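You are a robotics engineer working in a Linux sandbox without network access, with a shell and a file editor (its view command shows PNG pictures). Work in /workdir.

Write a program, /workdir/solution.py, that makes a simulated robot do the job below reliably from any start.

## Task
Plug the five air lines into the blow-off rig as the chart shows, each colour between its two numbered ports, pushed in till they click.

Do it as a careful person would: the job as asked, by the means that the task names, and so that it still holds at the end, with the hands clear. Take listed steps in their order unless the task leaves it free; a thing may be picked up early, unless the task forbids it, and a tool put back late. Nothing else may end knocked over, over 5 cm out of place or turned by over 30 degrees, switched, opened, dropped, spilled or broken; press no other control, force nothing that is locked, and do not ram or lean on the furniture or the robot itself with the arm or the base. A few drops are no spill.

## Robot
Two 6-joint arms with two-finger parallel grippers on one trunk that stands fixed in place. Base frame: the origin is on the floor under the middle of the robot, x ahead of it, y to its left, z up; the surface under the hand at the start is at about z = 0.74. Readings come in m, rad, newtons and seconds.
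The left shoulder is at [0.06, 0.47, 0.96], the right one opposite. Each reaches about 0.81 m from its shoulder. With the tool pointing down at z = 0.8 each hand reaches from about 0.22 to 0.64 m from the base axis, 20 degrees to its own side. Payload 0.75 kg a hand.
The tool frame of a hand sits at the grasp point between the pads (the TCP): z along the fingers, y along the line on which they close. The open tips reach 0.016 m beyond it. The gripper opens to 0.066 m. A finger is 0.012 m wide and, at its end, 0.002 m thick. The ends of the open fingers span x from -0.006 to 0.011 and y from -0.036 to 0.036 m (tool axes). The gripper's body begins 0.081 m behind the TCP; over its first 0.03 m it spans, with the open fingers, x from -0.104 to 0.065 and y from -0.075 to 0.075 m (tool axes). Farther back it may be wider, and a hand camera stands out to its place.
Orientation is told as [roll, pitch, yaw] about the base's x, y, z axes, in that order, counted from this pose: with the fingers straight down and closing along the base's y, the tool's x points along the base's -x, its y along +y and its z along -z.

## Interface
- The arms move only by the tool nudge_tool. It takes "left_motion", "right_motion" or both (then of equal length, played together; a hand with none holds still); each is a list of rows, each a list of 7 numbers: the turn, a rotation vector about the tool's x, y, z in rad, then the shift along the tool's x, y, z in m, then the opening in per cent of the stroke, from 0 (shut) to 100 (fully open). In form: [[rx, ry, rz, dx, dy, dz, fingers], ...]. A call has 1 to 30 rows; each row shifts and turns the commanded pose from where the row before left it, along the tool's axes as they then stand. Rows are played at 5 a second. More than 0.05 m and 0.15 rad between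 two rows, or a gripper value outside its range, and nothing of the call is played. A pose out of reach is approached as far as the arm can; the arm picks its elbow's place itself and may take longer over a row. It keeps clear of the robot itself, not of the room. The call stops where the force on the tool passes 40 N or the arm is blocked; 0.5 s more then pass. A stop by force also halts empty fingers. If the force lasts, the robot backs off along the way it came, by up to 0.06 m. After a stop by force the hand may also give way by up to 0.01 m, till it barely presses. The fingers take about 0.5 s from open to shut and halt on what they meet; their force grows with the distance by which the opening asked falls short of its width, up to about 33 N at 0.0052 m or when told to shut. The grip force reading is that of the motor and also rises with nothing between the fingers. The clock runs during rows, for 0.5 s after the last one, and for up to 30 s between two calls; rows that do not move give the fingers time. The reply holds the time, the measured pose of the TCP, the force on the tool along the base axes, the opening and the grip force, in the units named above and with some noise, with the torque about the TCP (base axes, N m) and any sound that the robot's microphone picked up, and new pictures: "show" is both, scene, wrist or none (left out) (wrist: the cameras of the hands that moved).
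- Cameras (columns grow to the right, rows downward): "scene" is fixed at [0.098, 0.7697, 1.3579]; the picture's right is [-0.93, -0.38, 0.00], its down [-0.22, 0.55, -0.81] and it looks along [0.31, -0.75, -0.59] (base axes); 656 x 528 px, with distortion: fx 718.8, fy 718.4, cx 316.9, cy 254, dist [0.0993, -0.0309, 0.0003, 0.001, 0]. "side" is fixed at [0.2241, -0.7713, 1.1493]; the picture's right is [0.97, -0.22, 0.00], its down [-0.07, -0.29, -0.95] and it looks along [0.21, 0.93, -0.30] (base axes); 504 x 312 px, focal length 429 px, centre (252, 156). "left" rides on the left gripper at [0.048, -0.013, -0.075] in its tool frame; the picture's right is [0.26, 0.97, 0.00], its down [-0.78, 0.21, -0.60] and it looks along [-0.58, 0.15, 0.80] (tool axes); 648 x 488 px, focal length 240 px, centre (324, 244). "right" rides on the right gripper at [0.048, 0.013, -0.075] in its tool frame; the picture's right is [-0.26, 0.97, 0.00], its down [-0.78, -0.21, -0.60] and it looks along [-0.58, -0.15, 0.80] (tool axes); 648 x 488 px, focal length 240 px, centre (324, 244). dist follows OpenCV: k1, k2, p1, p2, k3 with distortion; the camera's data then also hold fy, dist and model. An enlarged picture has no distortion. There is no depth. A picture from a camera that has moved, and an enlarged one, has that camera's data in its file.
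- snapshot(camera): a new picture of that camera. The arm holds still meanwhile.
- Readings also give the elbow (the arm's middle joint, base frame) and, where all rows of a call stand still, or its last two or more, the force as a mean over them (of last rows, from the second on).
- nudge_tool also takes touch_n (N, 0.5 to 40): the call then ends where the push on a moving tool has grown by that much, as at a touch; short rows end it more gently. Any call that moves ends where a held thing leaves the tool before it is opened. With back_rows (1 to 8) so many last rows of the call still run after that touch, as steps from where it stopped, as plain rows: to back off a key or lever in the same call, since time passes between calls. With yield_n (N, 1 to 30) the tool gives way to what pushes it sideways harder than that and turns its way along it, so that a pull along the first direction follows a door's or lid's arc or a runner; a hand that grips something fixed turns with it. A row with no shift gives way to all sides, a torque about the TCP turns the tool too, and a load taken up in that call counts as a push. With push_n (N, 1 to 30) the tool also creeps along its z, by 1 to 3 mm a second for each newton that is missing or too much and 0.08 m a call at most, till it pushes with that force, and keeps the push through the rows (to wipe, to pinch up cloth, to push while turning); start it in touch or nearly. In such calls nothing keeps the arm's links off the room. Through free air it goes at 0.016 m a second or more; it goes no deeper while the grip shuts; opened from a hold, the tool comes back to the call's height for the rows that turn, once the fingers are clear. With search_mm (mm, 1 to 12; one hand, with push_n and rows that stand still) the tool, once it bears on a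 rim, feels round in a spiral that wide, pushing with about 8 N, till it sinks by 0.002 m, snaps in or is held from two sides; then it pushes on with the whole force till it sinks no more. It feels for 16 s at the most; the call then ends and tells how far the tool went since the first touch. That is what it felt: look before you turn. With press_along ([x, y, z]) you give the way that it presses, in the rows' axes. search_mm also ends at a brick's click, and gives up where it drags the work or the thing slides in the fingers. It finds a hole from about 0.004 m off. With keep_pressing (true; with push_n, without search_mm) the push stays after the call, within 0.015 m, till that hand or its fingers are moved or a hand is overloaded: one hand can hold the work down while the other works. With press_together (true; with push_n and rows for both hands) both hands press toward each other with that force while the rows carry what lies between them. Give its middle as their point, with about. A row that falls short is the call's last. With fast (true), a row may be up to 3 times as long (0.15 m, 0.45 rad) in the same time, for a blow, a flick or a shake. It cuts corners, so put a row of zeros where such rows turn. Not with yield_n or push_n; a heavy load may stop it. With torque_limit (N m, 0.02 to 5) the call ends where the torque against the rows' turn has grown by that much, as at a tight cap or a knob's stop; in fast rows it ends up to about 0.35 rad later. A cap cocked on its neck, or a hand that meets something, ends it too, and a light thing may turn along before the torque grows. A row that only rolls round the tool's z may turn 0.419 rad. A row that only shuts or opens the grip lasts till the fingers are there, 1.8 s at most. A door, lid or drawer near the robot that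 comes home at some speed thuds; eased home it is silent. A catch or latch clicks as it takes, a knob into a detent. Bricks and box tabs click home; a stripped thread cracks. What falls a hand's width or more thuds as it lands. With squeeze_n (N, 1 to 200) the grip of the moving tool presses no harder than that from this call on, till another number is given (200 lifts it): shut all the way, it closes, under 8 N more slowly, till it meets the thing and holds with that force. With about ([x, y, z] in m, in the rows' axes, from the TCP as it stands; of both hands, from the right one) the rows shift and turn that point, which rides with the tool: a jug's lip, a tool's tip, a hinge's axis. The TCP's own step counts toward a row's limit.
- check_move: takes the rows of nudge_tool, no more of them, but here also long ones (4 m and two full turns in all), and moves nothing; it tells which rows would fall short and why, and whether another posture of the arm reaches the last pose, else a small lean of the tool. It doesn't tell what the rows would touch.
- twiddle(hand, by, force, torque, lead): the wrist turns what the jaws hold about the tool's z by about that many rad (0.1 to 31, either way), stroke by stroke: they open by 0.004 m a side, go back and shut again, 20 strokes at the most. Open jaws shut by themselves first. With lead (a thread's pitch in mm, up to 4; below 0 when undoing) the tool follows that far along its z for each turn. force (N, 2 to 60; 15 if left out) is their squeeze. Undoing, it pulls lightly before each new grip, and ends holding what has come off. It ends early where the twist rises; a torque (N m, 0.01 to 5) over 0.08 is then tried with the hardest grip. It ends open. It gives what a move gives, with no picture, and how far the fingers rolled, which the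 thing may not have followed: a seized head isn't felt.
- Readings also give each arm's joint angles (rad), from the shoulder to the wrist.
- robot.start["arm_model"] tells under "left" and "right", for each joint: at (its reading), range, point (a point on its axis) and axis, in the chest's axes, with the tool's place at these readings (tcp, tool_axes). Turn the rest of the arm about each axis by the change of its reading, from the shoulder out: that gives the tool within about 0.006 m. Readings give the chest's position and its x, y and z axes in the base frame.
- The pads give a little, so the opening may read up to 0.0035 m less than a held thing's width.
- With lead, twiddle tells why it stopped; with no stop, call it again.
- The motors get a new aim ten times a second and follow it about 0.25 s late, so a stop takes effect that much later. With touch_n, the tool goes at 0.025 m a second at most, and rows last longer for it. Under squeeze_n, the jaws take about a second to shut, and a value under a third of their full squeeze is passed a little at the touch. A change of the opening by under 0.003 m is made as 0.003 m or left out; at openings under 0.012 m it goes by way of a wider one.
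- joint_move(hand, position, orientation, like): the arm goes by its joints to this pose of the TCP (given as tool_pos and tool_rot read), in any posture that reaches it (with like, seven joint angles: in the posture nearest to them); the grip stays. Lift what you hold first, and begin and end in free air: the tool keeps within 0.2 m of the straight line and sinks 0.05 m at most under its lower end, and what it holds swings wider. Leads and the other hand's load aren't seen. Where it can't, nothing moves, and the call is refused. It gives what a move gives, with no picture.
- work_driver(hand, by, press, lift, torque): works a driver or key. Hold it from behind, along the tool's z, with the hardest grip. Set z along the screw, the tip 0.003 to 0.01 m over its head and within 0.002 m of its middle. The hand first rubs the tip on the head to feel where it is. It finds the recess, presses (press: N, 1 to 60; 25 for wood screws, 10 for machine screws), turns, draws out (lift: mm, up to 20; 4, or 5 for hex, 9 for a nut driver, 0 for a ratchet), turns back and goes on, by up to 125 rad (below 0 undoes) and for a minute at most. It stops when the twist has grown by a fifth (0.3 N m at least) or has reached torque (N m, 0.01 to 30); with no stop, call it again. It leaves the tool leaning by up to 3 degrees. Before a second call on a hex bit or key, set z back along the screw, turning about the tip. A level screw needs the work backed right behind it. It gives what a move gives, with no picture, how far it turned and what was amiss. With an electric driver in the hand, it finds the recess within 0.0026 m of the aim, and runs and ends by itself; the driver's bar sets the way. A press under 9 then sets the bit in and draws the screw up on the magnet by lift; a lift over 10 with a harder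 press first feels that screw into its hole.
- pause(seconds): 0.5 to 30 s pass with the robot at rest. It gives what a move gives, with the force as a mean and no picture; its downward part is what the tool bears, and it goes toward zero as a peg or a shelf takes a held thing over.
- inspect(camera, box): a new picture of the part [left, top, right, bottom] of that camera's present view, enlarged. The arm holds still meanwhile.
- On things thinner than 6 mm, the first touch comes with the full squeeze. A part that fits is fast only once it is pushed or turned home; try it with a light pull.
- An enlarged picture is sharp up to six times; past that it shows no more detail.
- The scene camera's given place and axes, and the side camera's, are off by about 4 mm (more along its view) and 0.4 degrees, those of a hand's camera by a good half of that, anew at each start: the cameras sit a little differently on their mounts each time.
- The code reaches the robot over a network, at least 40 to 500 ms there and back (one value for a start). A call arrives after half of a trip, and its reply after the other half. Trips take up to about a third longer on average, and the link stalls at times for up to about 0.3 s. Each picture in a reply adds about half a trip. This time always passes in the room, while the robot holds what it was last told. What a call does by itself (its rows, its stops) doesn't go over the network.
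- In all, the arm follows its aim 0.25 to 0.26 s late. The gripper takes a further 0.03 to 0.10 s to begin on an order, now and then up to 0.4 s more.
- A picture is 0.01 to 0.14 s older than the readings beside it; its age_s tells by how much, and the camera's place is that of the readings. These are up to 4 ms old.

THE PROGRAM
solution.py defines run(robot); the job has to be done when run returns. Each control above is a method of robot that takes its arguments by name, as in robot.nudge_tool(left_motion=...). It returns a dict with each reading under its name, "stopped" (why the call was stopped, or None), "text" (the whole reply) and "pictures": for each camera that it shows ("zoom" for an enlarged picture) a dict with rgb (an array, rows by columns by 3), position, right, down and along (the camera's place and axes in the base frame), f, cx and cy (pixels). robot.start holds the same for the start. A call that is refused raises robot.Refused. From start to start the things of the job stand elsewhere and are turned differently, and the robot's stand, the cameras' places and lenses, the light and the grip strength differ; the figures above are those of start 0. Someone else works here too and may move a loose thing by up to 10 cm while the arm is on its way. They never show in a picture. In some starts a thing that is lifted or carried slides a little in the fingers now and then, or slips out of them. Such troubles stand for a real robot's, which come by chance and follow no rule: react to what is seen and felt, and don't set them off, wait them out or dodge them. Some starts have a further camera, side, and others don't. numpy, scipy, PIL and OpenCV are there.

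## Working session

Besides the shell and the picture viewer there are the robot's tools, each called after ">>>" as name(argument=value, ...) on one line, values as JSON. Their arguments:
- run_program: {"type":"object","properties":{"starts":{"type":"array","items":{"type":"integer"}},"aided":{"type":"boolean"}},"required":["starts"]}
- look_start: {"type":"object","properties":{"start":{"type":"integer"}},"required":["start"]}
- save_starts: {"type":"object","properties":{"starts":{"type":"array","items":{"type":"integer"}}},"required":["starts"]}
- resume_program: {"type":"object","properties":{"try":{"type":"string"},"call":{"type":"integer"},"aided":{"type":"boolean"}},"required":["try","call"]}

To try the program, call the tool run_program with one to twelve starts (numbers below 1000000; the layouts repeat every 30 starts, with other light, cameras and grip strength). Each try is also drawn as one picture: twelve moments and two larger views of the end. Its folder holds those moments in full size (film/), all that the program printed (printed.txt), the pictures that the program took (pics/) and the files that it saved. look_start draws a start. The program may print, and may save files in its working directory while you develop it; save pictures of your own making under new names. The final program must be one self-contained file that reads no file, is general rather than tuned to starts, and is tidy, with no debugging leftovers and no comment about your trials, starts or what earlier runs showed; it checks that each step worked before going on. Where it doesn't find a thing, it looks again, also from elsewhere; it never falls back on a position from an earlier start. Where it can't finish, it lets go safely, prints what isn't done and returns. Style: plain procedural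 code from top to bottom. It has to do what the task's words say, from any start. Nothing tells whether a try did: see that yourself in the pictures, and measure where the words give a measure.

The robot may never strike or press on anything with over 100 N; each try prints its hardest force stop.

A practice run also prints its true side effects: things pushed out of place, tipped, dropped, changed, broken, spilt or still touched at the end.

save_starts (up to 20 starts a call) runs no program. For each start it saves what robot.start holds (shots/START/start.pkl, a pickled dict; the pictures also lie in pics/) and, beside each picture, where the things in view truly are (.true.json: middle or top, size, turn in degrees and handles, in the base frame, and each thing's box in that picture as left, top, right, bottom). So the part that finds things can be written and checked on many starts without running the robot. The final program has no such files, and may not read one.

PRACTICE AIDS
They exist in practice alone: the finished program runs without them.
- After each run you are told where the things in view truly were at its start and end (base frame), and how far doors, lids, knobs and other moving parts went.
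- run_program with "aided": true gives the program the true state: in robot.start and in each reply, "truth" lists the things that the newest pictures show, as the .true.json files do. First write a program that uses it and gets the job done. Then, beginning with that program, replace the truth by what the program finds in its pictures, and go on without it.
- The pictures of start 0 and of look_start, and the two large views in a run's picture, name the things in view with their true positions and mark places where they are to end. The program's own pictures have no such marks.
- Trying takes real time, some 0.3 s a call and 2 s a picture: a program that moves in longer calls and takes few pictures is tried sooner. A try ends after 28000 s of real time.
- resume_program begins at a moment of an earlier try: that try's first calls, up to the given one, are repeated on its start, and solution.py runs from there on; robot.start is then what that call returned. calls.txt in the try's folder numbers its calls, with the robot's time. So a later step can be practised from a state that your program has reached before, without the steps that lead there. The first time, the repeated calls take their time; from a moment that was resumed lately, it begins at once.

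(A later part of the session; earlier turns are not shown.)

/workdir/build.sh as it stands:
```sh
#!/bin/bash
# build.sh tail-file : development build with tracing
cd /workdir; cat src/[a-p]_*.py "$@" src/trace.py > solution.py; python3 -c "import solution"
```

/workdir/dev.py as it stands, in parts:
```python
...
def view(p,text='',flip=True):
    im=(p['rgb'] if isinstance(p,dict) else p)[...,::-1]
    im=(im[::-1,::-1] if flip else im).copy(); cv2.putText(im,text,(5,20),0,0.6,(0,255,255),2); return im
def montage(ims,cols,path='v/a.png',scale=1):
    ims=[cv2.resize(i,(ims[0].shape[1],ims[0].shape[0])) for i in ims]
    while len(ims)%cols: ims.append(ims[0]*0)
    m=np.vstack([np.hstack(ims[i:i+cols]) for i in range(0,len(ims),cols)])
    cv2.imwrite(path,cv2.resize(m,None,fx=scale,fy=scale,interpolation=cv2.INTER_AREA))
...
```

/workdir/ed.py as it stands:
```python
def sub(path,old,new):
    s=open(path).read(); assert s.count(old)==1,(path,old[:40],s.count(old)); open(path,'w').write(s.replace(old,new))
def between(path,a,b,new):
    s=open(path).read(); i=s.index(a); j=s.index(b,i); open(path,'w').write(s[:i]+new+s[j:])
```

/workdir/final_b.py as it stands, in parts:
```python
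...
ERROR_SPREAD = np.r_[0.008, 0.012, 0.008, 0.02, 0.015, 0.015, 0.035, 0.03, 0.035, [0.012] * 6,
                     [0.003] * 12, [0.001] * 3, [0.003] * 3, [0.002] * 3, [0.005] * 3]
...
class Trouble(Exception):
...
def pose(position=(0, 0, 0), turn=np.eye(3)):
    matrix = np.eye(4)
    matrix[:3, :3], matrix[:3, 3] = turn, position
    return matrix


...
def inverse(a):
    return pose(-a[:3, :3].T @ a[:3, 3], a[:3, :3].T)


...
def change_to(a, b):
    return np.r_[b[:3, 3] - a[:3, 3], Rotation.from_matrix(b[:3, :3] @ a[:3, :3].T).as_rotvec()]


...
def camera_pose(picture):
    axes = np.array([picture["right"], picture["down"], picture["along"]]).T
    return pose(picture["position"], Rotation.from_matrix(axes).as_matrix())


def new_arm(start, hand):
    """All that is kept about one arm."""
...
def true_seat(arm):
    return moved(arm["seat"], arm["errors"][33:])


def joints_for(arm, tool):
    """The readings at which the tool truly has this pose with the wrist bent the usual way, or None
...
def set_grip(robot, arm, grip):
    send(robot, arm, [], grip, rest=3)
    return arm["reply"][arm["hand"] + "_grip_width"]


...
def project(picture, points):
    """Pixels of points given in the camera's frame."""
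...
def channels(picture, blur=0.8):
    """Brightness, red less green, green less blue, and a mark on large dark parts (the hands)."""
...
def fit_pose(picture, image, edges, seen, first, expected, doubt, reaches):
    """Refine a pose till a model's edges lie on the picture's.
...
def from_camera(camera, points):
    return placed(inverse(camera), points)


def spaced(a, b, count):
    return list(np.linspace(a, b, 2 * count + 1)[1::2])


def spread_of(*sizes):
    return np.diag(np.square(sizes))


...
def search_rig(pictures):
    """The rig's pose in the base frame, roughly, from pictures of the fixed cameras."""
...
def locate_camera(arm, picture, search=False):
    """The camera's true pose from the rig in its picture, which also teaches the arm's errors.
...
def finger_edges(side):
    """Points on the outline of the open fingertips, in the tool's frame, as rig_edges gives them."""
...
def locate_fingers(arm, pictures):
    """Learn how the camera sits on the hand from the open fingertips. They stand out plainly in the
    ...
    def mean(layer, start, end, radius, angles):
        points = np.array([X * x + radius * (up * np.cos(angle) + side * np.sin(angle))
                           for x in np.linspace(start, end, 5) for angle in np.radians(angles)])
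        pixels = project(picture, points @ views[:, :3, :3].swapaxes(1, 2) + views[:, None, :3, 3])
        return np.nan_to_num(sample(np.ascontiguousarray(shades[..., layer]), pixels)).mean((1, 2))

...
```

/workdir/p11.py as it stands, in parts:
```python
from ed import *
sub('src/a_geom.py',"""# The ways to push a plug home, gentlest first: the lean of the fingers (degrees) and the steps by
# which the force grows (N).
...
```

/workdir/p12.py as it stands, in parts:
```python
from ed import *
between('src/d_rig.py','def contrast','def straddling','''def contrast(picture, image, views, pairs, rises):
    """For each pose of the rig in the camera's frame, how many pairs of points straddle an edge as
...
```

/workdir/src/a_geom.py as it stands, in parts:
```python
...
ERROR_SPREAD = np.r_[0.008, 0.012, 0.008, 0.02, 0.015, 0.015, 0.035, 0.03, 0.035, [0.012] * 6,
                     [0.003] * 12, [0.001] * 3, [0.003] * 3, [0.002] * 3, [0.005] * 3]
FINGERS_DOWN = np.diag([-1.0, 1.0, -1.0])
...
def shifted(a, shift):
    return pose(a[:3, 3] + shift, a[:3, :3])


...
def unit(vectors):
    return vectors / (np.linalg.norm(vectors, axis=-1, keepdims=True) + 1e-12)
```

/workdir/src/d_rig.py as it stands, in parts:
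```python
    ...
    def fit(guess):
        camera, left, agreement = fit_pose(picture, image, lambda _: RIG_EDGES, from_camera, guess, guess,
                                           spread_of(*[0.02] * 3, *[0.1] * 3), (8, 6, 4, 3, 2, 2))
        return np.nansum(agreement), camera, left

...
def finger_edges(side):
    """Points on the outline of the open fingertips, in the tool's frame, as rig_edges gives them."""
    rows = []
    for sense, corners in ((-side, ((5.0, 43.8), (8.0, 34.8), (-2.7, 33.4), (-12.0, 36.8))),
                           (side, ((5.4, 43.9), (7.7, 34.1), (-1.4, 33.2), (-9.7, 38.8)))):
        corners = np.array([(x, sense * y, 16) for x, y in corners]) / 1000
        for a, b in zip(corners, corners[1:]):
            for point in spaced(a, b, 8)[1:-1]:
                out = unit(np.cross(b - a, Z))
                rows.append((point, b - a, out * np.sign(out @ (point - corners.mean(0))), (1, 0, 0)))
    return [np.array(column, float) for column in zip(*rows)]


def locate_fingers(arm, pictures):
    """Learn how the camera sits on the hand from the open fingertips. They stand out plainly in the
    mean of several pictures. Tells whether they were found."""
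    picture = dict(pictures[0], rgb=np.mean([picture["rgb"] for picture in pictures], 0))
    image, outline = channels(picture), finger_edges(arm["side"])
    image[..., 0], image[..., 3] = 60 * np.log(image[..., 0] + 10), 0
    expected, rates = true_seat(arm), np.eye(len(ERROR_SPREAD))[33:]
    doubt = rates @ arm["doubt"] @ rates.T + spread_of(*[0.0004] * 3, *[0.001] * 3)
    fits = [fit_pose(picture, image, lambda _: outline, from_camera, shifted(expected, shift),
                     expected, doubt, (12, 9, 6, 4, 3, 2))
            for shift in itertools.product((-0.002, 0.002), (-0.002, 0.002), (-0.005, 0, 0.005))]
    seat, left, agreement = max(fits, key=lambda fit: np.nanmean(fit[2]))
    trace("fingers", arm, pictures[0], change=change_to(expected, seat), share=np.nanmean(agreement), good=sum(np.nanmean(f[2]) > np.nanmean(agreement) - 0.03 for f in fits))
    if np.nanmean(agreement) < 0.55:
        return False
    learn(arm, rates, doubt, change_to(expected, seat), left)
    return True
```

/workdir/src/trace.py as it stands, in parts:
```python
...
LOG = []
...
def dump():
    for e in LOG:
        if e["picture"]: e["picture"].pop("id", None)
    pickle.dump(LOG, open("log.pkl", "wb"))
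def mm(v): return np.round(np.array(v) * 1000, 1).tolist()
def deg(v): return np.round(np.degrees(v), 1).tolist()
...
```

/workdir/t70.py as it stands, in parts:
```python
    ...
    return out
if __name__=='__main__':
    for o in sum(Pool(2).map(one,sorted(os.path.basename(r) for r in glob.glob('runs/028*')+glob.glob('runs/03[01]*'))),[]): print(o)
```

```bash
cd /workdir; ./build.sh; cat > t72.py <<'E'
import json,sys,glob,pickle
from dev import *
from PIL import Image
def load(run,name):
    p=json.load(open(f'runs/{run}/pics/{name}.json')); p['rgb']=np.array(Image.open(f'runs/{run}/pics/{name}.png').convert('RGB')); return p
run=sys.argv[1]; st=pickle.load(open(f'shots/{run.split("start")[1]}/start.pkl','rb'))
rig,score=search_rig([st['pictures'][k] for k in ('scene','side') if k in st['pictures']]); print(rig[:3,3],score)
for hand in ('left','right'):
    names=sorted(n.split('/')[-1][:-4] for n in glob.glob(f'runs/{run}/pics/*_{hand}.png'))[1:]
    for a in range(int(sys.argv[2])):
        arm=new_arm(st,hand); arm['base']=inverse(rig); ps=[]
        for i,n in enumerate(names[5*a:5*a+5]):
            p=load(run,n); 
            j=joints_for(arm,arm['base']@camera_pose(p)@inverse(arm['seat'])); arm['joints']=j
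            locate_camera(arm,p,search=i<2); e=LOG[-1]; ps.append(p)
            print(hand,n,'count %d share %.2f surp %.1f'%(e['count'],e['share'],e['surprise']),mm(e['change'][:3]),deg(e['change'][3:]))
        ok=locate_fingers(arm,ps); e=LOG[-1]; print('  fingers',ok,mm(e['change'][:3]),deg(e['change'][3:]),round(e['share'],2),e['good'])
E
sleep 20; python3 t72.py 036_start157 3
```

```text
[0.544  0.012  0.7793] 104.2199193616708
left 005_left count 289 share 0.79 surp 2.7 [7.5, 4.7, -2.4] [2.3, -0.9, -2.5]
left 008_left count 296 share 0.94 surp 0.7 [-0.8, 0.4, 0.2] [-0.3, -0.0, -0.4]
left 011_left count 189 share 0.87 surp 1.0 [-1.0, -1.0, -0.3] [0.1, 0.1, -0.1]
left 013_left count 195 share 0.83 surp 0.5 [0.4, 0.8, -0.5] [0.0, -0.0, 0.0]
left 016_left count 96 share 0.66 surp 0.4 [0.2, -0.3, -0.3] [0.0, 0.1, 0.0]
  fingers True [-0.4, -0.3, 0.7] [-0.0, -0.0, 0.2] 0.81 12
left 037_left count 277 share 0.79 surp 2.8 [8.0, 4.9, -2.0] [2.2, -0.8, -2.6]
left 040_left count 270 share 0.93 surp 0.9 [-1.3, 0.2, -0.1] [-0.3, -0.1, -0.5]
left 043_left count 172 share 0.86 surp 0.8 [-0.9, -0.8, -0.4] [0.1, 0.1, -0.1]
left 045_left count 169 share 0.83 surp 0.4 [0.4, 0.6, -0.5] [0.1, 0.0, 0.1]
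left 048_left count 112 share 0.68 surp 0.4 [0.2, -0.4, -0.2] [0.0, 0.1, 0.0]
  fingers True [-0.5, -0.7, 0.5] [0.0, -0.0, 0.1] 0.75 12
left 069_left count 292 share 0.76 surp 2.7 [7.6, 6.1, -1.5] [2.0, -0.9, -2.6]
left 071_left count 262 share 0.93 surp 0.5 [-0.5, -1.0, -0.1] [-0.2, -0.0, -0.3]
left 074_left count 224 share 0.87 surp 1.7 [-1.1, -1.3, -0.8] [0.1, 0.2, -0.0]
left 076_left count 203 share 0.84 surp 0.9 [0.4, 1.0, -0.8] [0.1, -0.0, 0.1]
left 078_left count 155 share 0.83 surp 0.6 [0.2, -0.4, -0.5] [0.1, 0.1, -0.0]
  fingers True [-0.8, -0.7, 0.5] [-0.0, -0.0, 0.2] 0.8 12
right 020_right count 247 share 0.73 surp 0.6 [-2.9, 0.6, 4.2] [0.3, 1.3, -0.2]
right 023_right count 267 share 0.93 surp 1.3 [-1.7, -0.3, -1.9] [-0.2, 0.2, -0.1]
right 026_right count 278 share 0.82 surp 3.5 [0.2, -1.8, 0.4] [0.1, -0.0, -0.3]
right 028_right count 78 share 0.78 surp 1.6 [0.4, 1.0, 0.5] [0.1, 0.1, 0.2]
right 031_right count 53 share 0.76 surp 0.3 [-0.7, 0.2, 0.2] [0.1, 0.0, -0.0]
  fingers False [1.4, -1.1, 0.6] [0.0, 0.0, 0.1] 0.47 12
right 052_right count 217 share 0.69 surp 0.7 [-2.7, 1.0, 4.3] [0.3, 1.3, -0.3]
right 055_right count 257 share 0.93 surp 1.0 [-2.2, -0.8, -2.0] [-0.1, 0.3, -0.1]
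right 058_right count 262 share 0.82 surp 3.8 [0.3, -2.0, 0.3] [0.1, -0.1, -0.3]
right 060_right count 81 share 0.78 surp 1.9 [0.0, 1.3, 0.6] [0.1, 0.0, 0.2]
right 062_right count 55 share 0.73 surp 0.2 [-0.4, -0.1, 0.2] [0.0, -0.0, -0.0]
  fingers False [1.5, -0.8, 0.7] [0.0, 0.0, 0.1] 0.47 12
right 082_right count 225 share 0.75 surp 0.5 [-3.9, 0.5, 3.3] [0.2, 1.1, -0.1]
right 085_right count 264 share 0.92 surp 0.9 [-0.7, -0.3, -1.5] [-0.2, 0.3, -0.4]
right 087_right count 272 share 0.83 surp 4.2 [0.9, -2.2, 0.2] [0.1, -0.1, -0.4]
right 089_right count 100 share 0.79 surp 1.7 [0.1, 1.2, 0.8] [0.1, 0.1, 0.2]
right 092_right count 57 share 0.72 surp 0.2 [-0.8, 0.4, 0.0] [-0.0, 0.0, 0.1]
  fingers False [1.6, -0.6, 0.8] [0.0, 0.0, 0.1] 0.47 12
```

```bash
cd /workdir; cat > t73.py <<'E'
import json,sys,glob,pickle
from dev import *
from PIL import Image
def load(run,name):
    p=json.load(open(f'runs/{run}/pics/{name}.json')); p['rgb']=np.array(Image.open(f'runs/{run}/pics/{name}.png').convert('RGB')); return p
def fingers(run,hand,st):
    names=sorted(n.split('/')[-1][:-4] for n in glob.glob(f'runs/{run}/pics/*_{hand}.png'))[1:6]
    ps=[load(run,n) for n in names]; arm=new_arm(st,hand)
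    picture = dict(ps[0], rgb=np.mean([picture["rgb"] for picture in ps], 0))
    image, outline = channels(picture), finger_edges(arm["side"])
    image[..., 0], image[..., 3] = 60 * np.log(image[..., 0] + 10), 0
    expected, rates = true_seat(arm), np.eye(len(ERROR_SPREAD))[33:]
    doubt = rates @ arm["doubt"] @ rates.T + spread_of(*[0.0004] * 3, *[0.001] * 3)
    seat,left,ag=fit_pose(picture, image, lambda _: outline, from_camera, expected,expected, doubt, (12, 9, 6, 4, 3, 2))
    return picture,seat,expected,outline,ag
if __name__=='__main__':
  ims=[]
  for run in sys.argv[1:]:
    st=pickle.load(open(f'shots/{run.split("start")[1]}/start.pkl','rb'))
    for hand in ('left','right'):
        picture,seat,expected,outline,ag=fingers(run,hand,st)
        print(run,hand,st[hand+'_grip_width'],picture['f'],mm(change_to(expected,seat)[:3]),np.round(ag.reshape(6,6).mean(1),2))
        K=4; im=cv2.resize(np.clip(picture['rgb']*1.6,0,255).astype(np.uint8),None,fx=K,fy=K,interpolation=cv2.INTER_CUBIC)
        for u,a in zip(project(picture,from_camera(seat,outline[0])),ag): cv2.circle(im,tuple(np.round((u+0.5)*K-0.5).astype(int).tolist()),2,(0,255,0) if a>0.5 else (255,0,0),-1)
        ims.append(im[150*K:290*K,90*K:560*K,::-1])
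  cv2.imwrite('v/a.png',np.vstack(ims))
E
python3 t73.py 036_start157 036_start154
```

```text
036_start157 left 0.066 240.5 [-2.1, -0.6, 0.8] [0.97 0.31 0.51 0.97 0.87 0.96]
036_start157 right 0.066 240.5 [3.2, 0.1, 0.1] [0.88 0.01 0.97 0.97 0.   0.  ]
036_start154 left 0.0659 240.5 [-0.8, -0.7, -1.6] [0.97 0.07 0.97 0.91 0.84 0.92]
036_start154 right 0.0659 240.5 [-2.6, 0.1, -0.6] [0.92 0.   0.4  0.   0.03 0.  ]
```

View /workdir/v/a.png

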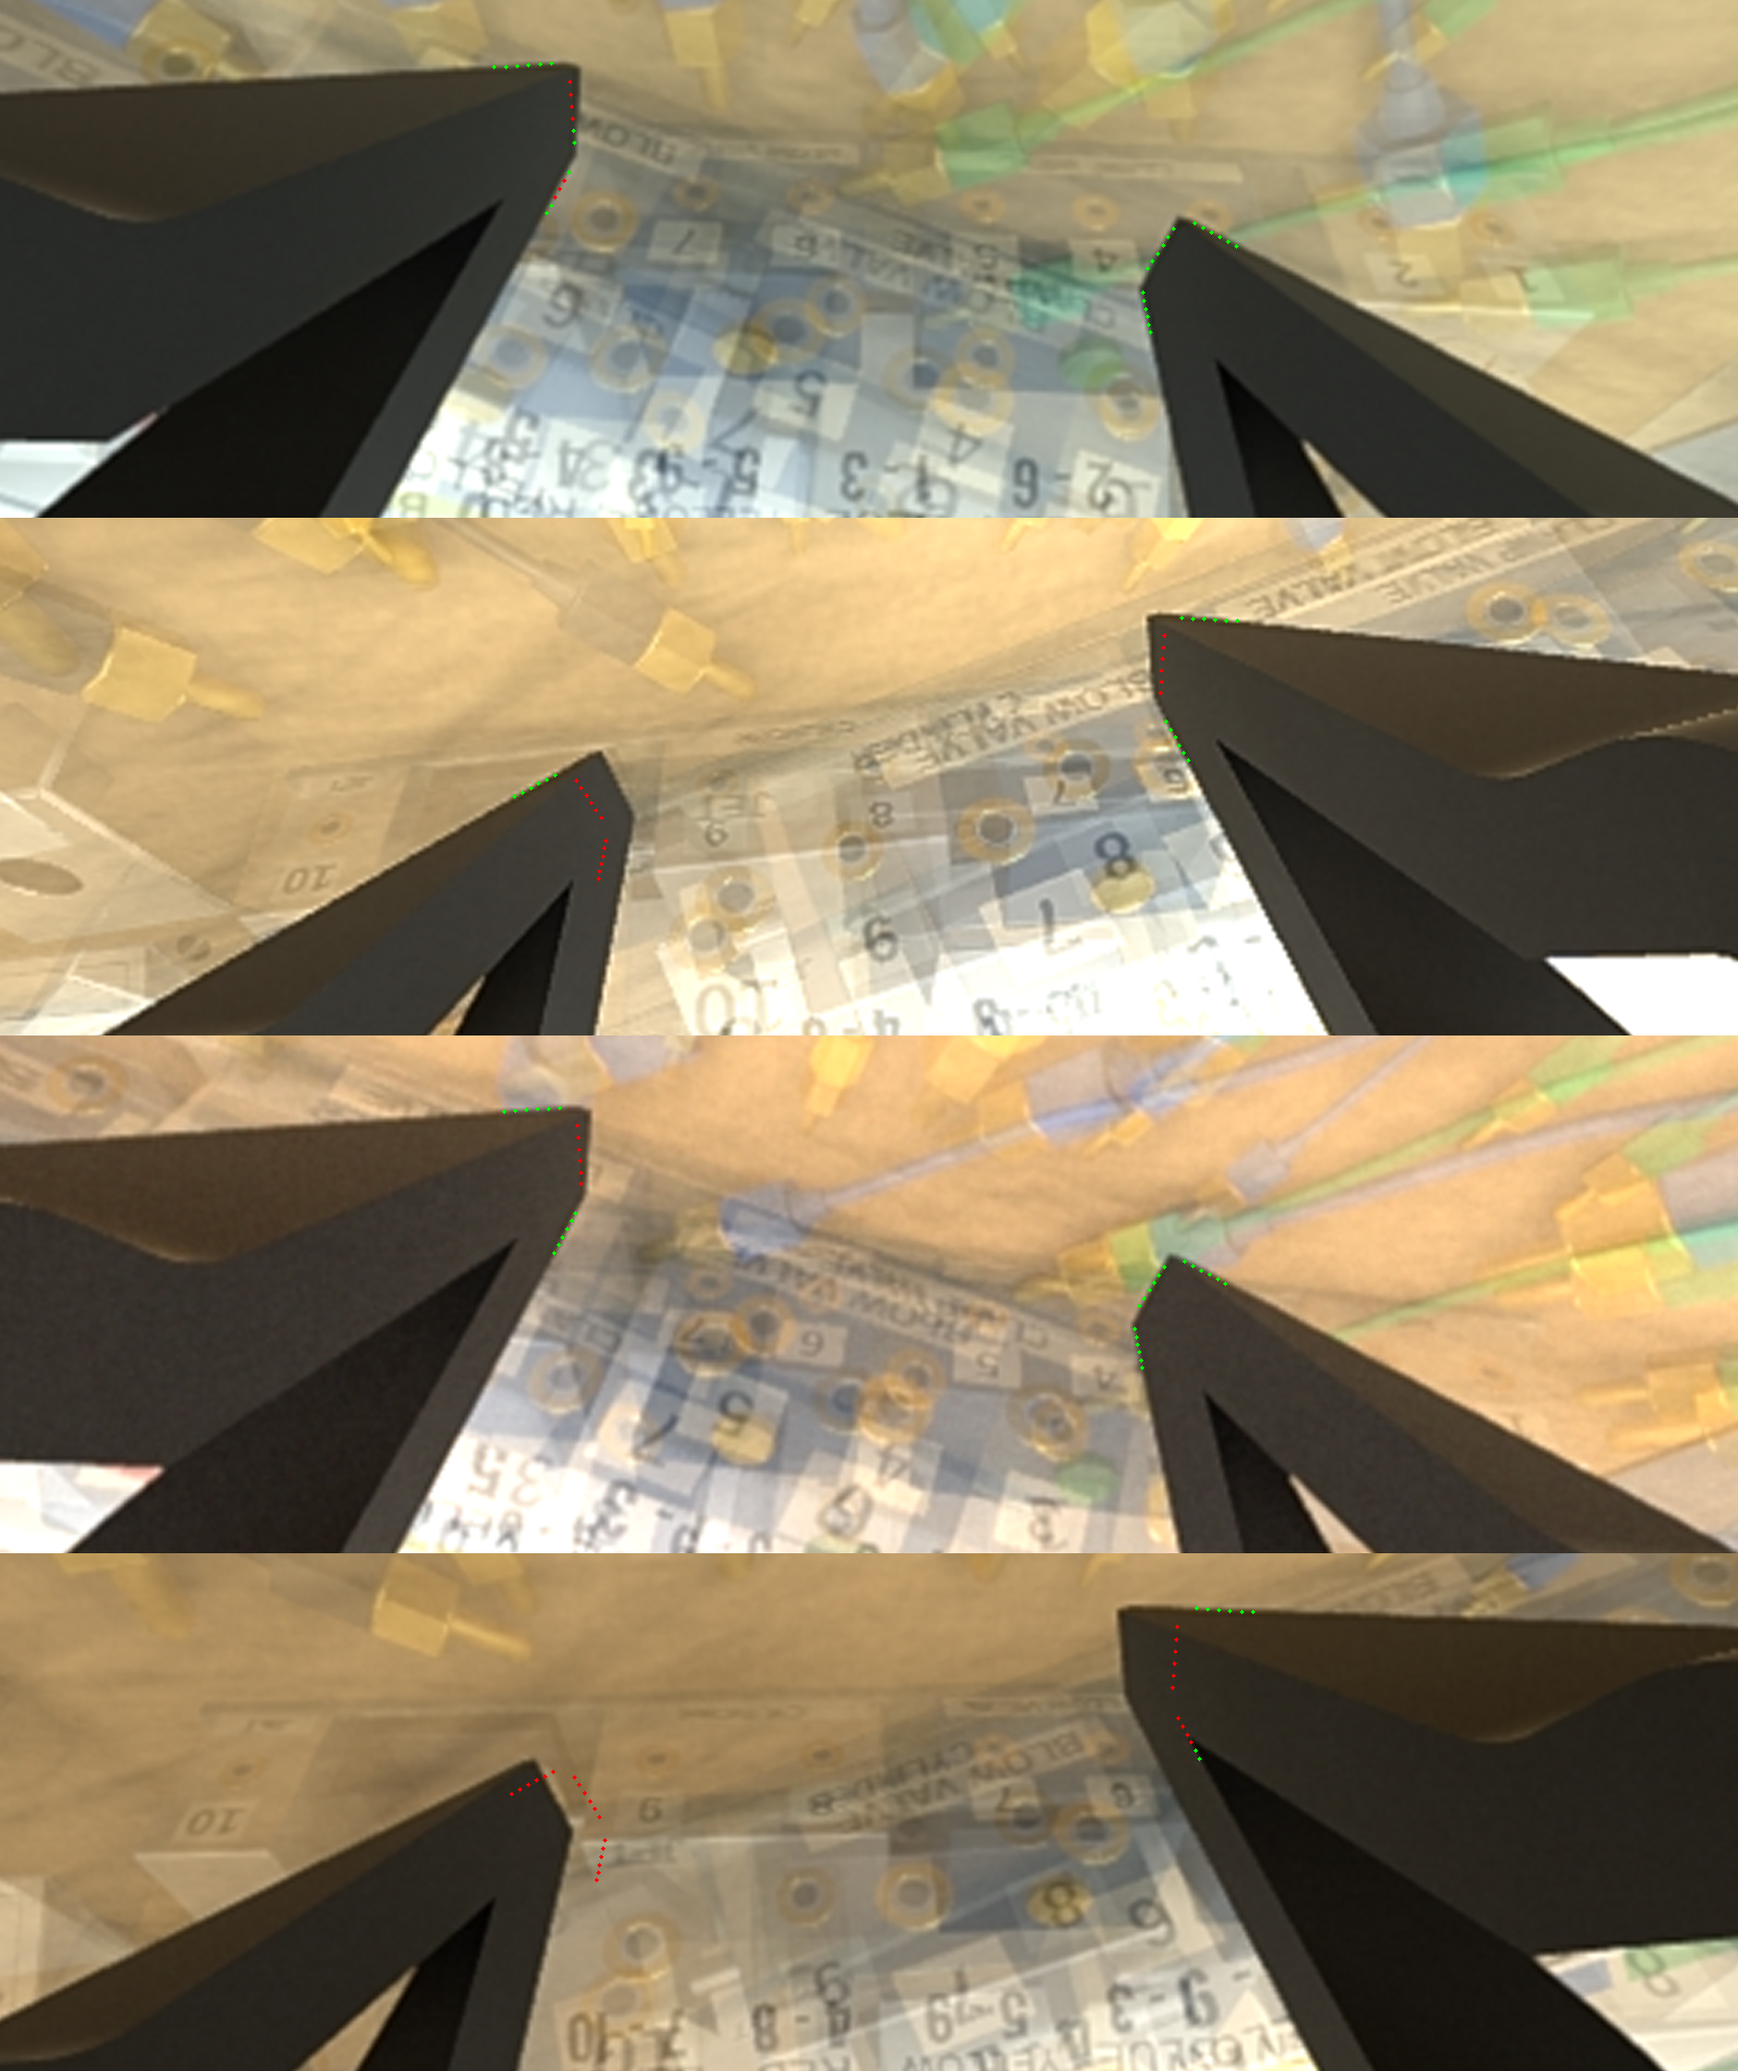

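```bash
cd /workdir; python3 t72.py 036_start154 1; cat > t74.py <<'E'
import json,sys,glob,pickle
from dev import *
from PIL import Image
def load(run,name):
    p=json.load(open(f'runs/{run}/pics/{name}.json')); p['rgb']=np.array(Image.open(f'runs/{run}/pics/{name}.png').convert('RGB')); return p
st=pickle.load(open('shots/0/start.pkl','rb')); out=[]
for run in sorted(d.split('/')[-1] for d in glob.glob('runs/03[156]_*')+glob.glob('runs/02[5-9]_*')+glob.glob('runs/030_*')):
  for hand in ('left','right'):
    names=sorted(n.split('/')[-1][:-4] for n in glob.glob(f'runs/{run}/pics/*_{hand}.png'))[1:6]
    if len(names)<5: continue
    ps=[load(run,n) for n in names]; arm=new_arm(st,hand)
    picture = dict(ps[0], rgb=np.mean([picture["rgb"] for picture in ps], 0))
    out.append((run,hand,dict(picture,rgb=picture['rgb'].astype(np.float16)),true_seat(arm)))
pickle.dump(out,open('fing2.pkl','wb')); print(len(out))
E
python3 t74.py
```

```text
[ 0.544  -0.004   0.7793] 57.75014774004618
left 005_left count 223 share 0.77 surp 3.6 [2.9, -7.3, 1.4] [-1.7, 2.4, -0.4]
left 009_left count 279 share 0.91 surp 0.5 [-0.1, 0.6, -0.3] [0.3, -0.1, 0.3]
left 012_left count 201 share 0.90 surp 0.9 [1.2, 0.1, 0.2] [-0.2, -0.2, 0.2]
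left 014_left count 184 share 0.80 surp 0.6 [-0.2, -0.8, 0.3] [-0.1, 0.1, -0.0]
left 017_left count 132 share 0.80 surp 1.2 [-1.3, -0.7, 0.1] [-0.1, 0.2, 0.1]
  fingers True [-0.3, -0.1, -0.9] [-0.0, 0.0, 0.3] 0.78 12
right 021_right count 160 share 0.65 surp 4.5 [2.4, -6.6, -0.4] [-1.7, -2.0, 4.4]
right 024_right count 215 share 0.88 surp 1.4 [1.1, -1.1, 1.7] [0.0, 0.3, -0.0]
right 027_right count 218 share 0.81 surp 0.2 [0.0, -0.1, 0.7] [0.0, 0.0, 0.0]
right 029_right count 62 share 0.74 surp 1.9 [1.3, -1.0, -0.7] [-0.0, 0.0, 0.1]
right 032_right count 57 share 0.80 surp 1.4 [-1.7, 1.2, 0.1] [-0.0, 0.1, 0.2]
  fingers True [-2.0, 1.9, -2.2] [-0.0, -0.1, -0.1] 0.81 12
108
```

```bash
cd /workdir; cat > t75.py <<'E'
from dev import *
D=pickle.load(open('fing2.pkl','rb')); R=[]
for run,hand,picture,expected in D:
    picture=dict(picture,rgb=picture['rgb'].astype(np.float32))
    image, outline = channels(picture), finger_edges(1 if hand=='left' else -1)
    image[..., 0], image[..., 3] = 60 * np.log(image[..., 0] + 10), 0
    doubt=spread_of(*[0.01]*3,*[0.004]*3)
    fits=[fit_pose(picture, image, lambda _: outline, from_camera, expected@pose(s), expected@pose(s), doubt, (12, 9, 6, 4, 3, 2)) for s in itertools.product((-0.003,0.003),(-0.003,0.003),(-0.008,0,0.008))]
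    seat,left,ag=max(fits,key=lambda f:np.nanmean(f[2]))
    d=(inverse(expected)@seat)[:3,3]; R.append([*d*1000,np.nanmean(ag),hand=='left',picture['f']])
    if abs(d).max()>0.0055 or np.nanmean(ag)<0.7: print(run,hand,mm(d),round(np.nanmean(ag),2),sum(np.nanmean(f[2])>np.nanmean(ag)-0.03 for f in fits),picture['f'])
R=np.array(R)
for h in (0,1): print(R[R[:,4]==h].mean(0),R[R[:,4]==h].std(0),np.abs(R[R[:,4]==h]).max(0),R[R[:,4]==h,3].min())
E
python3 t75.py
```

```text
028_start4 left [0.7, -0.4, -6.2] 0.78 9 240.5
028_start4 right [2.8, -0.7, -5.8] 0.81 9 240.5
028_start9 left [-1.4, 2.6, -7.7] 0.8 8 240.5
030_start52 right [3.8, 0.3, -6.5] 0.81 10 240.5
031_start58 left [0.8, 0.5, -6.5] 0.78 9 240.5
035_start131 left [-1.1, 2.2, -5.6] 0.83 9 240.5
035_start136 left [0.8, 0.5, -5.9] 0.8 10 240.5
035_start142 left [2.1, 0.1, 2.2] 0.68 9 240.5
036_start157 right [-0.8, 0.2, -8.4] 0.76 8 240.5
[  1.3917   0.6814  -1.2101   0.7794   0.     240.5   ] [1.4401 1.241  2.9565 0.0261 0.     0.    ] [  4.9351   3.4966   8.441    0.8219   0.     240.5   ] 0.7091642304614159
[  0.4362   0.803   -1.3467   0.7696   1.     240.5   ] [1.3477 1.4655 2.8094 0.029  0.     0.    ] [  3.2809   3.7686   7.6913   0.8291   1.     240.5   ] 0.6809284897947561
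```

```bash
cd /workdir; cat > p14.py <<'E'
from ed import *
sub('src/d_rig.py','''    fits = [fit_pose(picture, image, lambda _: outline, from_camera, shifted(expected, shift),
                     expected, doubt, (12, 9, 6, 4, 3, 2))
            for shift in itertools.product((-0.002, 0.002), (-0.002, 0.002), (-0.005, 0, 0.005))]
    seat, left, agreement = max(fits, key=lambda fit: np.nanmean(fit[2]))
''','''    guesses = [expected @ pose(shift)
               for shift in itertools.product((-0.003, 0.003), (-0.003, 0.003), (-0.008, 0, 0.008))]
    fits = [fit_pose(picture, image, lambda _: outline, from_camera, guess, guess,
                     spread_of(*[0.01] * 3, *[0.004] * 3), (12, 9, 6, 4, 3, 2)) for guess in guesses]
    first = max(fits, key=lambda fit: np.nanmean(fit[2]))[0]
    seat, left, agreement = fit_pose(picture, image, lambda _: outline, from_camera, first,
                                     expected, doubt, (2, 2))
''')
sub('src/a_geom.py','[0.003] * 3, [0.002] * 3, [0.005] * 3]','[0.003] * 3, [0.0025] * 3, [0.005] * 3]')
E
python3 p14.py; ./build.sh; python3 t72.py 036_start157 2 | grep fingers
cat > t76.py <<'E'
from dev import *
import sys
D=pickle.load(open('fing2.pkl','rb')); R=[]
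def edges(side,c):
    rows=[]
    for sense, corners in ((-side, ((5.0, 43.8), c, (-2.7, 33.4), (-12.0, 36.8))),(side, ((5.4, 43.9), (7.7, 34.1), (-1.4, 33.2), (-9.7, 38.8)))):
        corners = np.array([(x, sense * y, 16) for x, y in corners]) / 1000
        for a, b in zip(corners, corners[1:]):
            for point in spaced(a, b, 8)[1:-1]:
                out = unit(np.cross(b - a, Z))
                rows.append((point, b - a, out * np.sign(out @ (point - corners.mean(0))), (1, 0, 0)))
    return [np.array(column, float) for column in zip(*rows)]
for run,hand,picture,expected in D[::2]+D[1::6]:
    picture=dict(picture,rgb=picture['rgb'].astype(np.float32)); image=channels(picture)
    image[..., 0], image[..., 3] = 60 * np.log(image[..., 0] + 10), 0
    doubt=spread_of(*[0.01]*3,*[0.004]*3); side=1 if hand=='left' else -1
    outline=edges(side,(8.0,34.8))
    fits=[fit_pose(picture, image, lambda _: outline, from_camera, expected@pose(s), expected@pose(s), doubt, (12, 9, 6, 4, 3, 2)) for s in itertools.product((-0.003,0.003),(-0.003,0.003),(-0.008,0,0.008))]
    seat,left,ag=max(fits,key=lambda f:np.nanmean(f[2])); row=[]
    for c in ((8.0,34.8),(8.2,34.3),(8.3,33.9),(8.4,33.6)):
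        o=edges(side,c); s,_,a=fit_pose(picture,image,lambda _:o,from_camera,seat,seat,doubt,(4,3,2,2)); row.append([np.nanmean(a),*(s-seat)[:3,3]*1000*[1,side,1]])
    R.append(row)
R=np.array(R); print(R.mean(0)); print(R.std(0)); print(R.min(0)[:,0])
E
python3 t76.py; head -5 runs/036_start154/calls.txt; cat runs/036_start154/printed.txt; grep -n -i "force\|stop" runs/036_start154/calls.txt | cut -c1-200 | head -20
```

```text
  fingers True [-0.1, -0.3, 0.7] [-0.0, -0.0, 0.2] 0.81 10
  fingers True [-0.4, -0.4, 1.2] [-0.0, -0.0, 0.2] 0.79 6
  fingers True [2.8, -2.2, -3.5] [0.2, -0.0, -0.2] 0.75 10
  fingers True [2.8, -1.8, -3.2] [0.1, -0.0, -0.2] 0.75 10
[[ 0.778  -0.0095  0.0555  0.1129]
 [ 0.8007  0.0247 -0.003  -0.003 ]
 [ 0.8523  0.0407 -0.0623 -0.1286]
 [ 0.8914  0.0234 -0.0356 -0.0656]]
[[0.0275 0.0306 0.0714 0.1486]
 [0.0299 0.0557 0.0804 0.1813]
 [0.0378 0.094  0.1436 0.3338]
 [0.0338 0.111  0.1785 0.4064]]
[0.6805 0.7234 0.7348 0.785 ]
1 10.1 s nudge_tool
2 12.5 s nudge_tool
3 14.9 s nudge_tool
4 15.2 s snapshot
5 20.8 s nudge_tool
Trying again: the plug slipped while it was lifted
Trying again: the fingers missed the plug
Trying again: the fingers missed the plug
Trying again: the plug sits badly in the hand
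Trying again: the plug did not stay in its port
Trying again: the plug is not where it was seen
Not done: the yellow plug is not in port 5
```

```bash
cd /workdir; sed -i 's/((5.0, 43.8), (8.0, 34.8), (-2.7, 33.4)/((5.0, 43.8), (8.4, 33.6), (-2.7, 33.4)/' src/d_rig.py; ./build.sh; wc -l runs/036_start154/calls.txt; ls runs/036_start154/pics | grep png | sed 's/.png//' | tr '\n' ' '; cat t68.py
```

```text
1099 runs/036_start154/calls.txt
000_left 000_right 000_scene 000_side 005_left 009_left 012_left 014_left 017_left 021_right 024_right 027_right 029_right 032_right 036_left 039_left 040_right 044_left 059_zoom 061_zoom 065_zoom 068_zoom 084_zoom 1000_zoom 1018_left 1020_left 1021_right 1023_right 1025_right 1028_left 102_left 1030_left 1033_right 1035_right 1038_left 1040_left 1042_left 1048_left 1050_left 1051_right 1053_right 1055_right 1058_left 105_left 1060_left 1063_right 1065_right 1068_zoom 1069_zoom 106_right 1071_zoom 1072_zoom 1073_zoom 1075_zoom 1076_zoom 1079_zoom 1080_zoom 1082_zoom 1084_right 1086_right 1087_left 1089_left 1091_left 1094_right 1097_right 109_left 1100_left 1102_left 1105_right 1107_right 1110_zoom 1111_zoom 1113_zoom 1114_zoom 1115_zoom 1117_zoom 1118_zoom 1121_zoom 1122_zoom 1124_zoom 1126_right 1128_right 1129_left 1131_left 1133_left 1136_right 1138_right 1141_left 1143_left 1146_right 1149_right 1152_zoom 1153_zoom 1155_zoom 1156_zoom 1157_zoom 1159_zoom 1160_zoom 1163_zoom 1164_zoom 1166_zoom 122_zoom 125_zoom 128_zoom 131_zoom 145_zoom 162_left 165_left 166_right 169_right 171_right 175_left 177_left 181_right 183_right 187_left 189_left 192_left 202_zoom 204_zoom 208_zoom 211_zoom 222_zoom 239_left 242_left 243_right 245_right 248_right 251_left 253_left 257_right 259_right 262_left 265_left 267_left 277_zoom 279_zoom 282_zoom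 286_zoom 299_zoom 317_left 319_left 320_right 323_left 339_left 341_left 342_right 345_right 347_right 350_left 353_left 356_right 358_right 361_left 364_left 367_right 378_zoom 388_right 390_right 391_left 393_left 395_left 398_right 401_right 404_left 406_left 409_right 411_right 415_left 425_zoom 427_zoom 430_zoom 433_zoom 445_zoom 462_left 464_left 465_right 467_right 470_right 473_left 475_left 478_right 480_right 483_left 486_left 488_left 498_zoom 507_left 509_left 510_right 513_right 515_right 518_left 520_left 523_right 525_right 528_left 531_left 534_right 545_zoom 547_zoom 550_zoom 553_zoom 563_zoom 581_right 583_right 584_left 586_left 588_left 591_right 593_right 596_left 598_left 602_right 604_right 607_left 621_left 623_left 624_right 626_right 628_right 631_left 633_left 637_right 639_right 642_left 644_left 646_left 660_left 662_left 663_right 665_right 667_right 671_left 673_left 676_right 678_right 681_left 683_left 686_right 696_zoom 698_zoom 701_zoom 704_zoom 717_zoom 733_right 735_right 736_left 738_left 740_left 743_right 745_right 748_left 750_left 753_right 755_right 758_right 768_zoom 770_zoom 773_zoom 776_zoom 788_zoom 804_right 806_right 807_left 809_left 811_left 815_right 817_right 820_left 822_left 825_right 827_right 829_right 839_zoom 841_zoom 844_zoom 847_zoom 858_zoom 877_right 879_right 880_left 882_left 884_left 887_right 889_right 892_left 894_left 897_right 899_right 902_left 913_zoom 918_left 920_left 921_right 923_right 926_right 929_left 931_left 934_right 936_right 939_left 941_left 943_left 955_zoom 957_zoom 960_zoom 963_zoom 975_zoom 991_zoom 992_zoom 995_zoom 996_zoom 997_zoom from dev import *
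import glob,sys
Z=sorted(glob.glob(f'runs/{sys.argv[1]}/pics/*_zoom.png'))
idx=[int(a) for a in sys.argv[2:]]
montage([view(cv2.imread(Z[i])[...,::-1],str(i)) for i in idx],4,scale=0.55)
```

View /workdir/runs/036_start154/film.png

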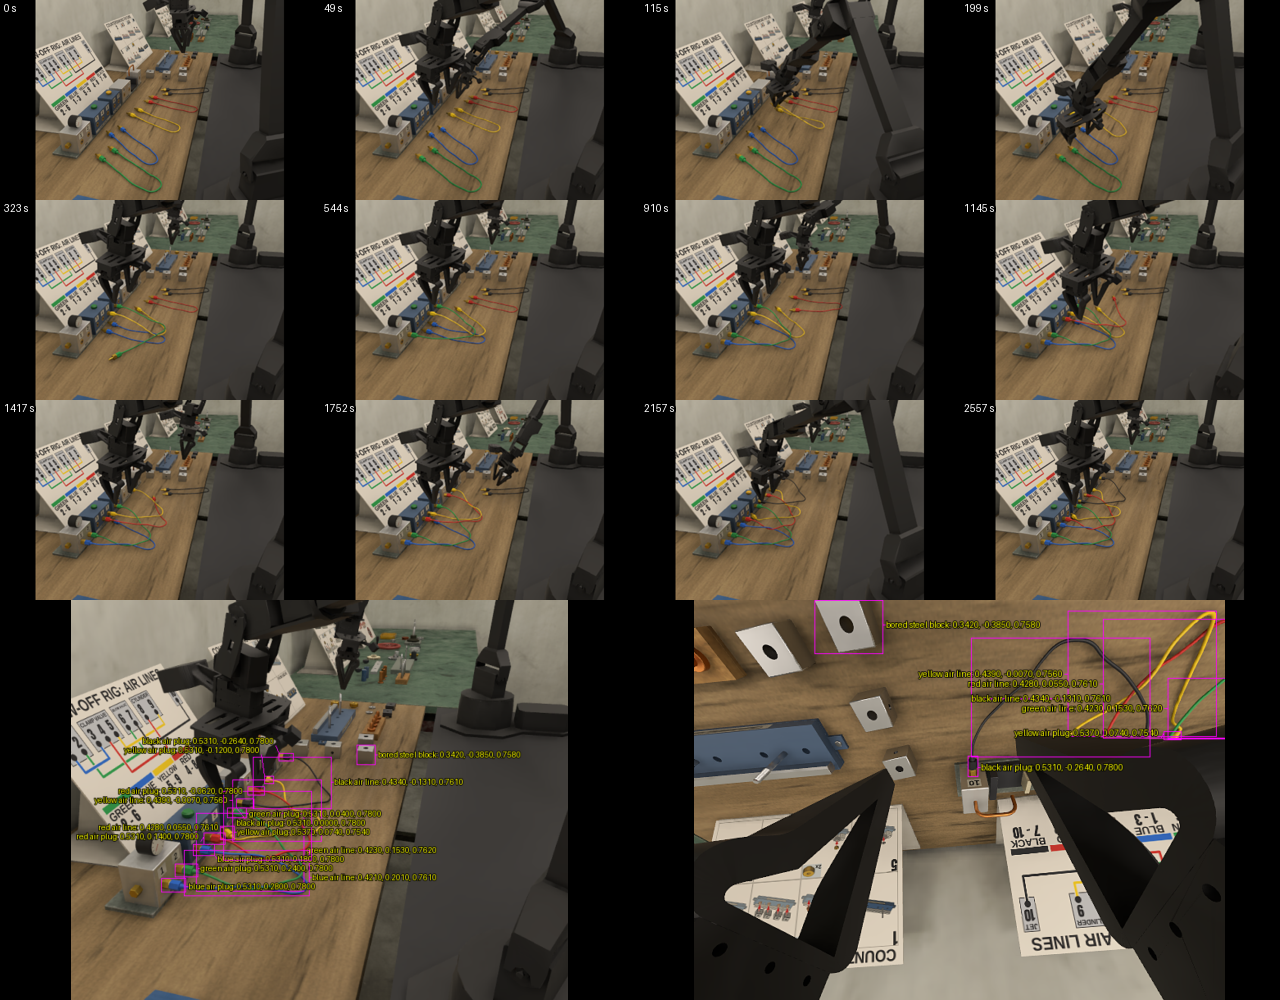

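```bash
cd /workdir; cat > t77.py <<'E'
from dev import *
import sys
montage([view(cv2.imread(f'runs/{sys.argv[1]}/pics/{n}.png')[...,::-1],n) for n in sys.argv[3:]],int(sys.argv[2]),scale=0.72 if int(sys.argv[2])>3 else 1)
E
python3 t77.py 036_start154 4 036_left 044_left 059_zoom 084_zoom 102_left 109_left 122_zoom 125_zoom 128_zoom 131_zoom 145_zoom 162_left 175_left 323_left 367_right 378_zoom
```

```text
(no output)
```

View /workdir/v/a.png

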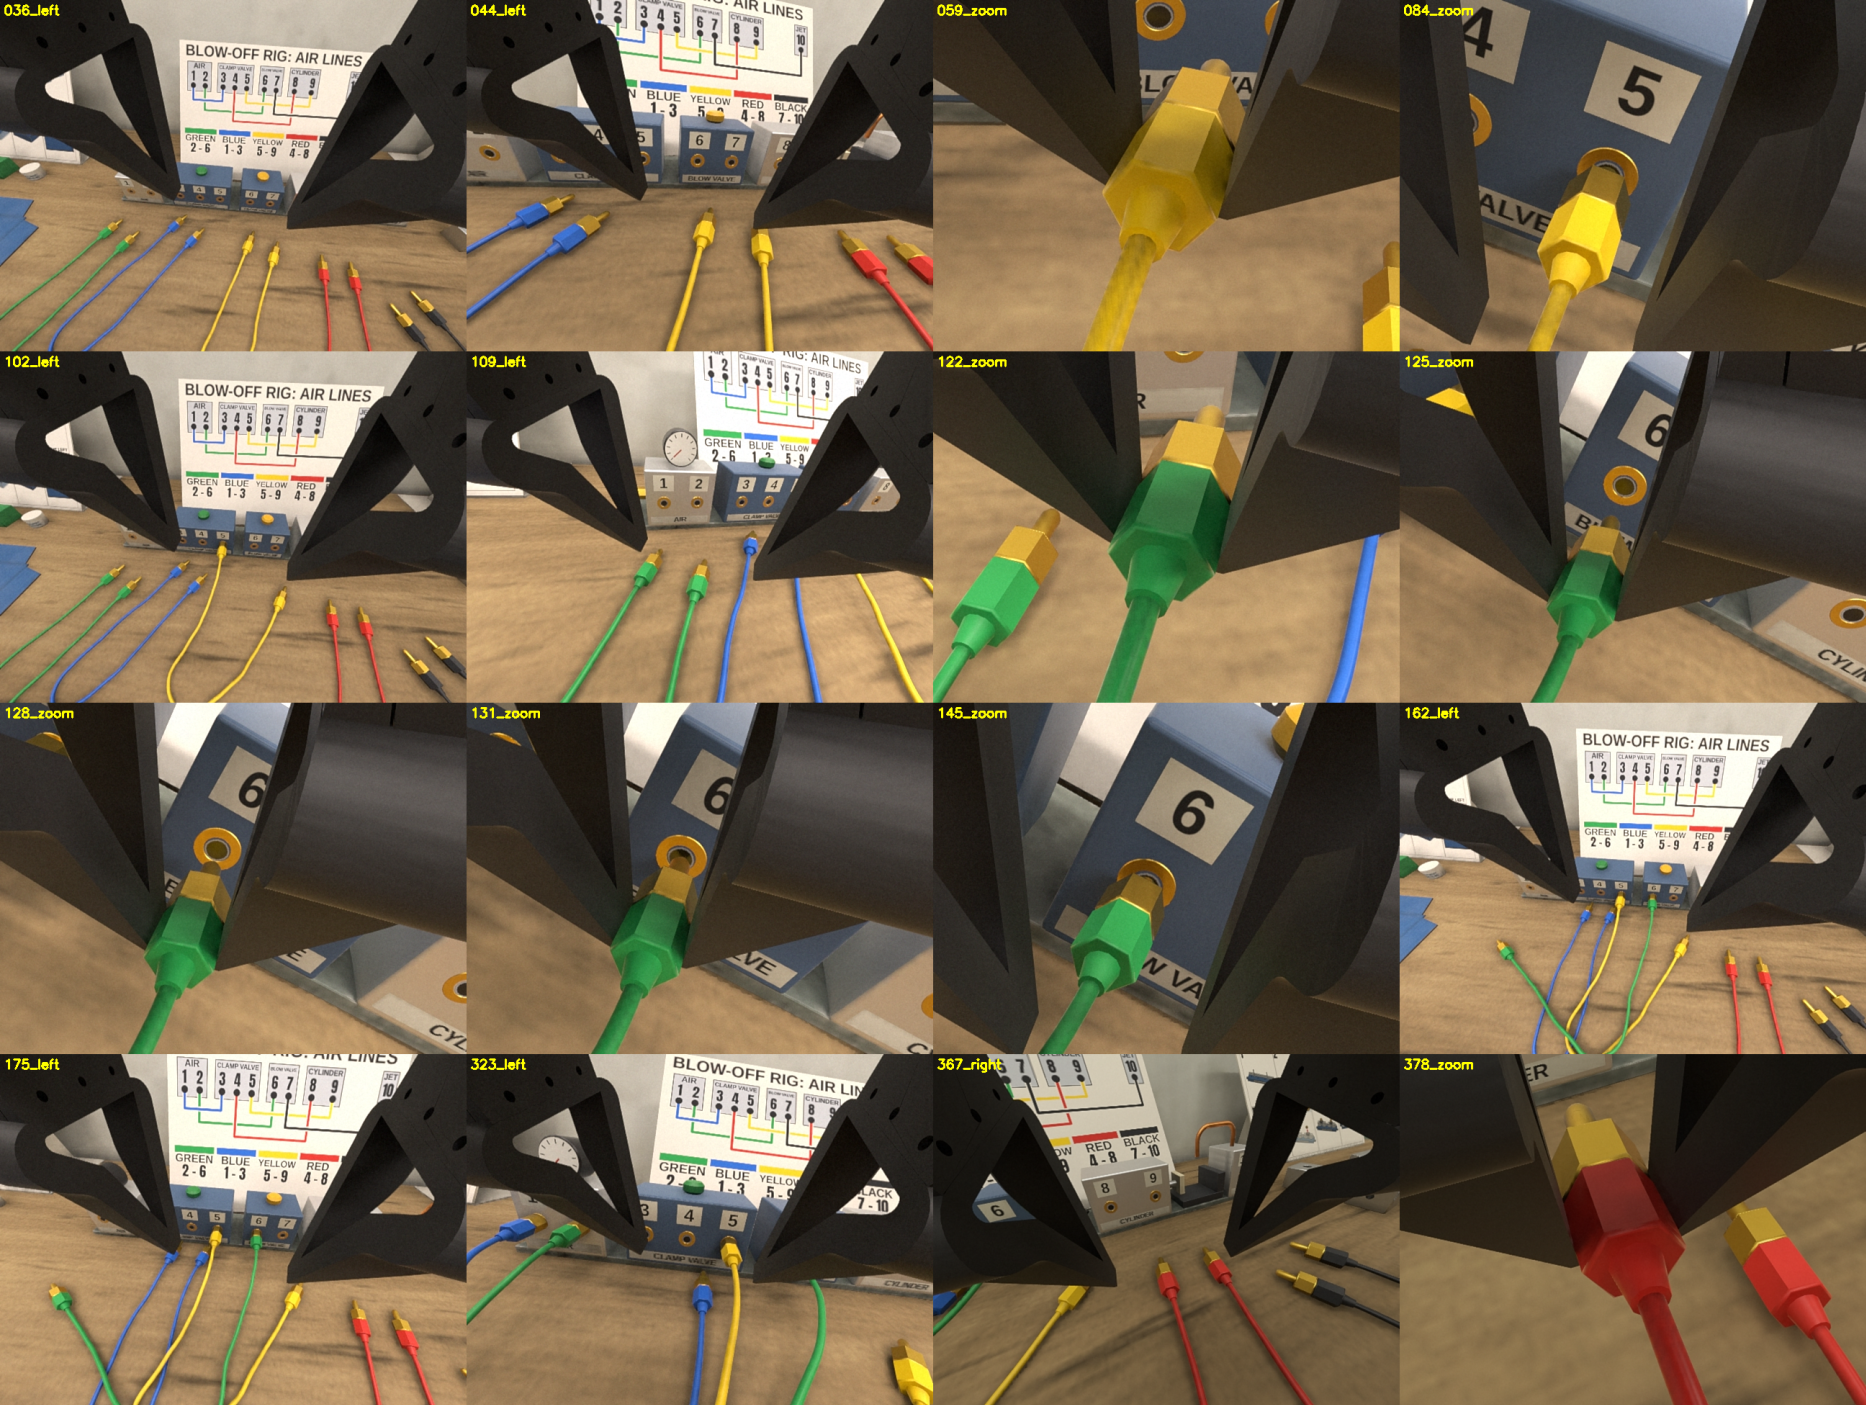

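```bash
cd /workdir; python3 t77.py 036_start154 4 350_left 404_left 415_left 425_zoom 445_zoom 473_left 488_left 498_zoom 518_left 596_left 607_left 631_left 646_left 671_left 902_left 913_zoom 943_left 997_zoom 1028_left 1073_zoom
```

```text
(no output)
```

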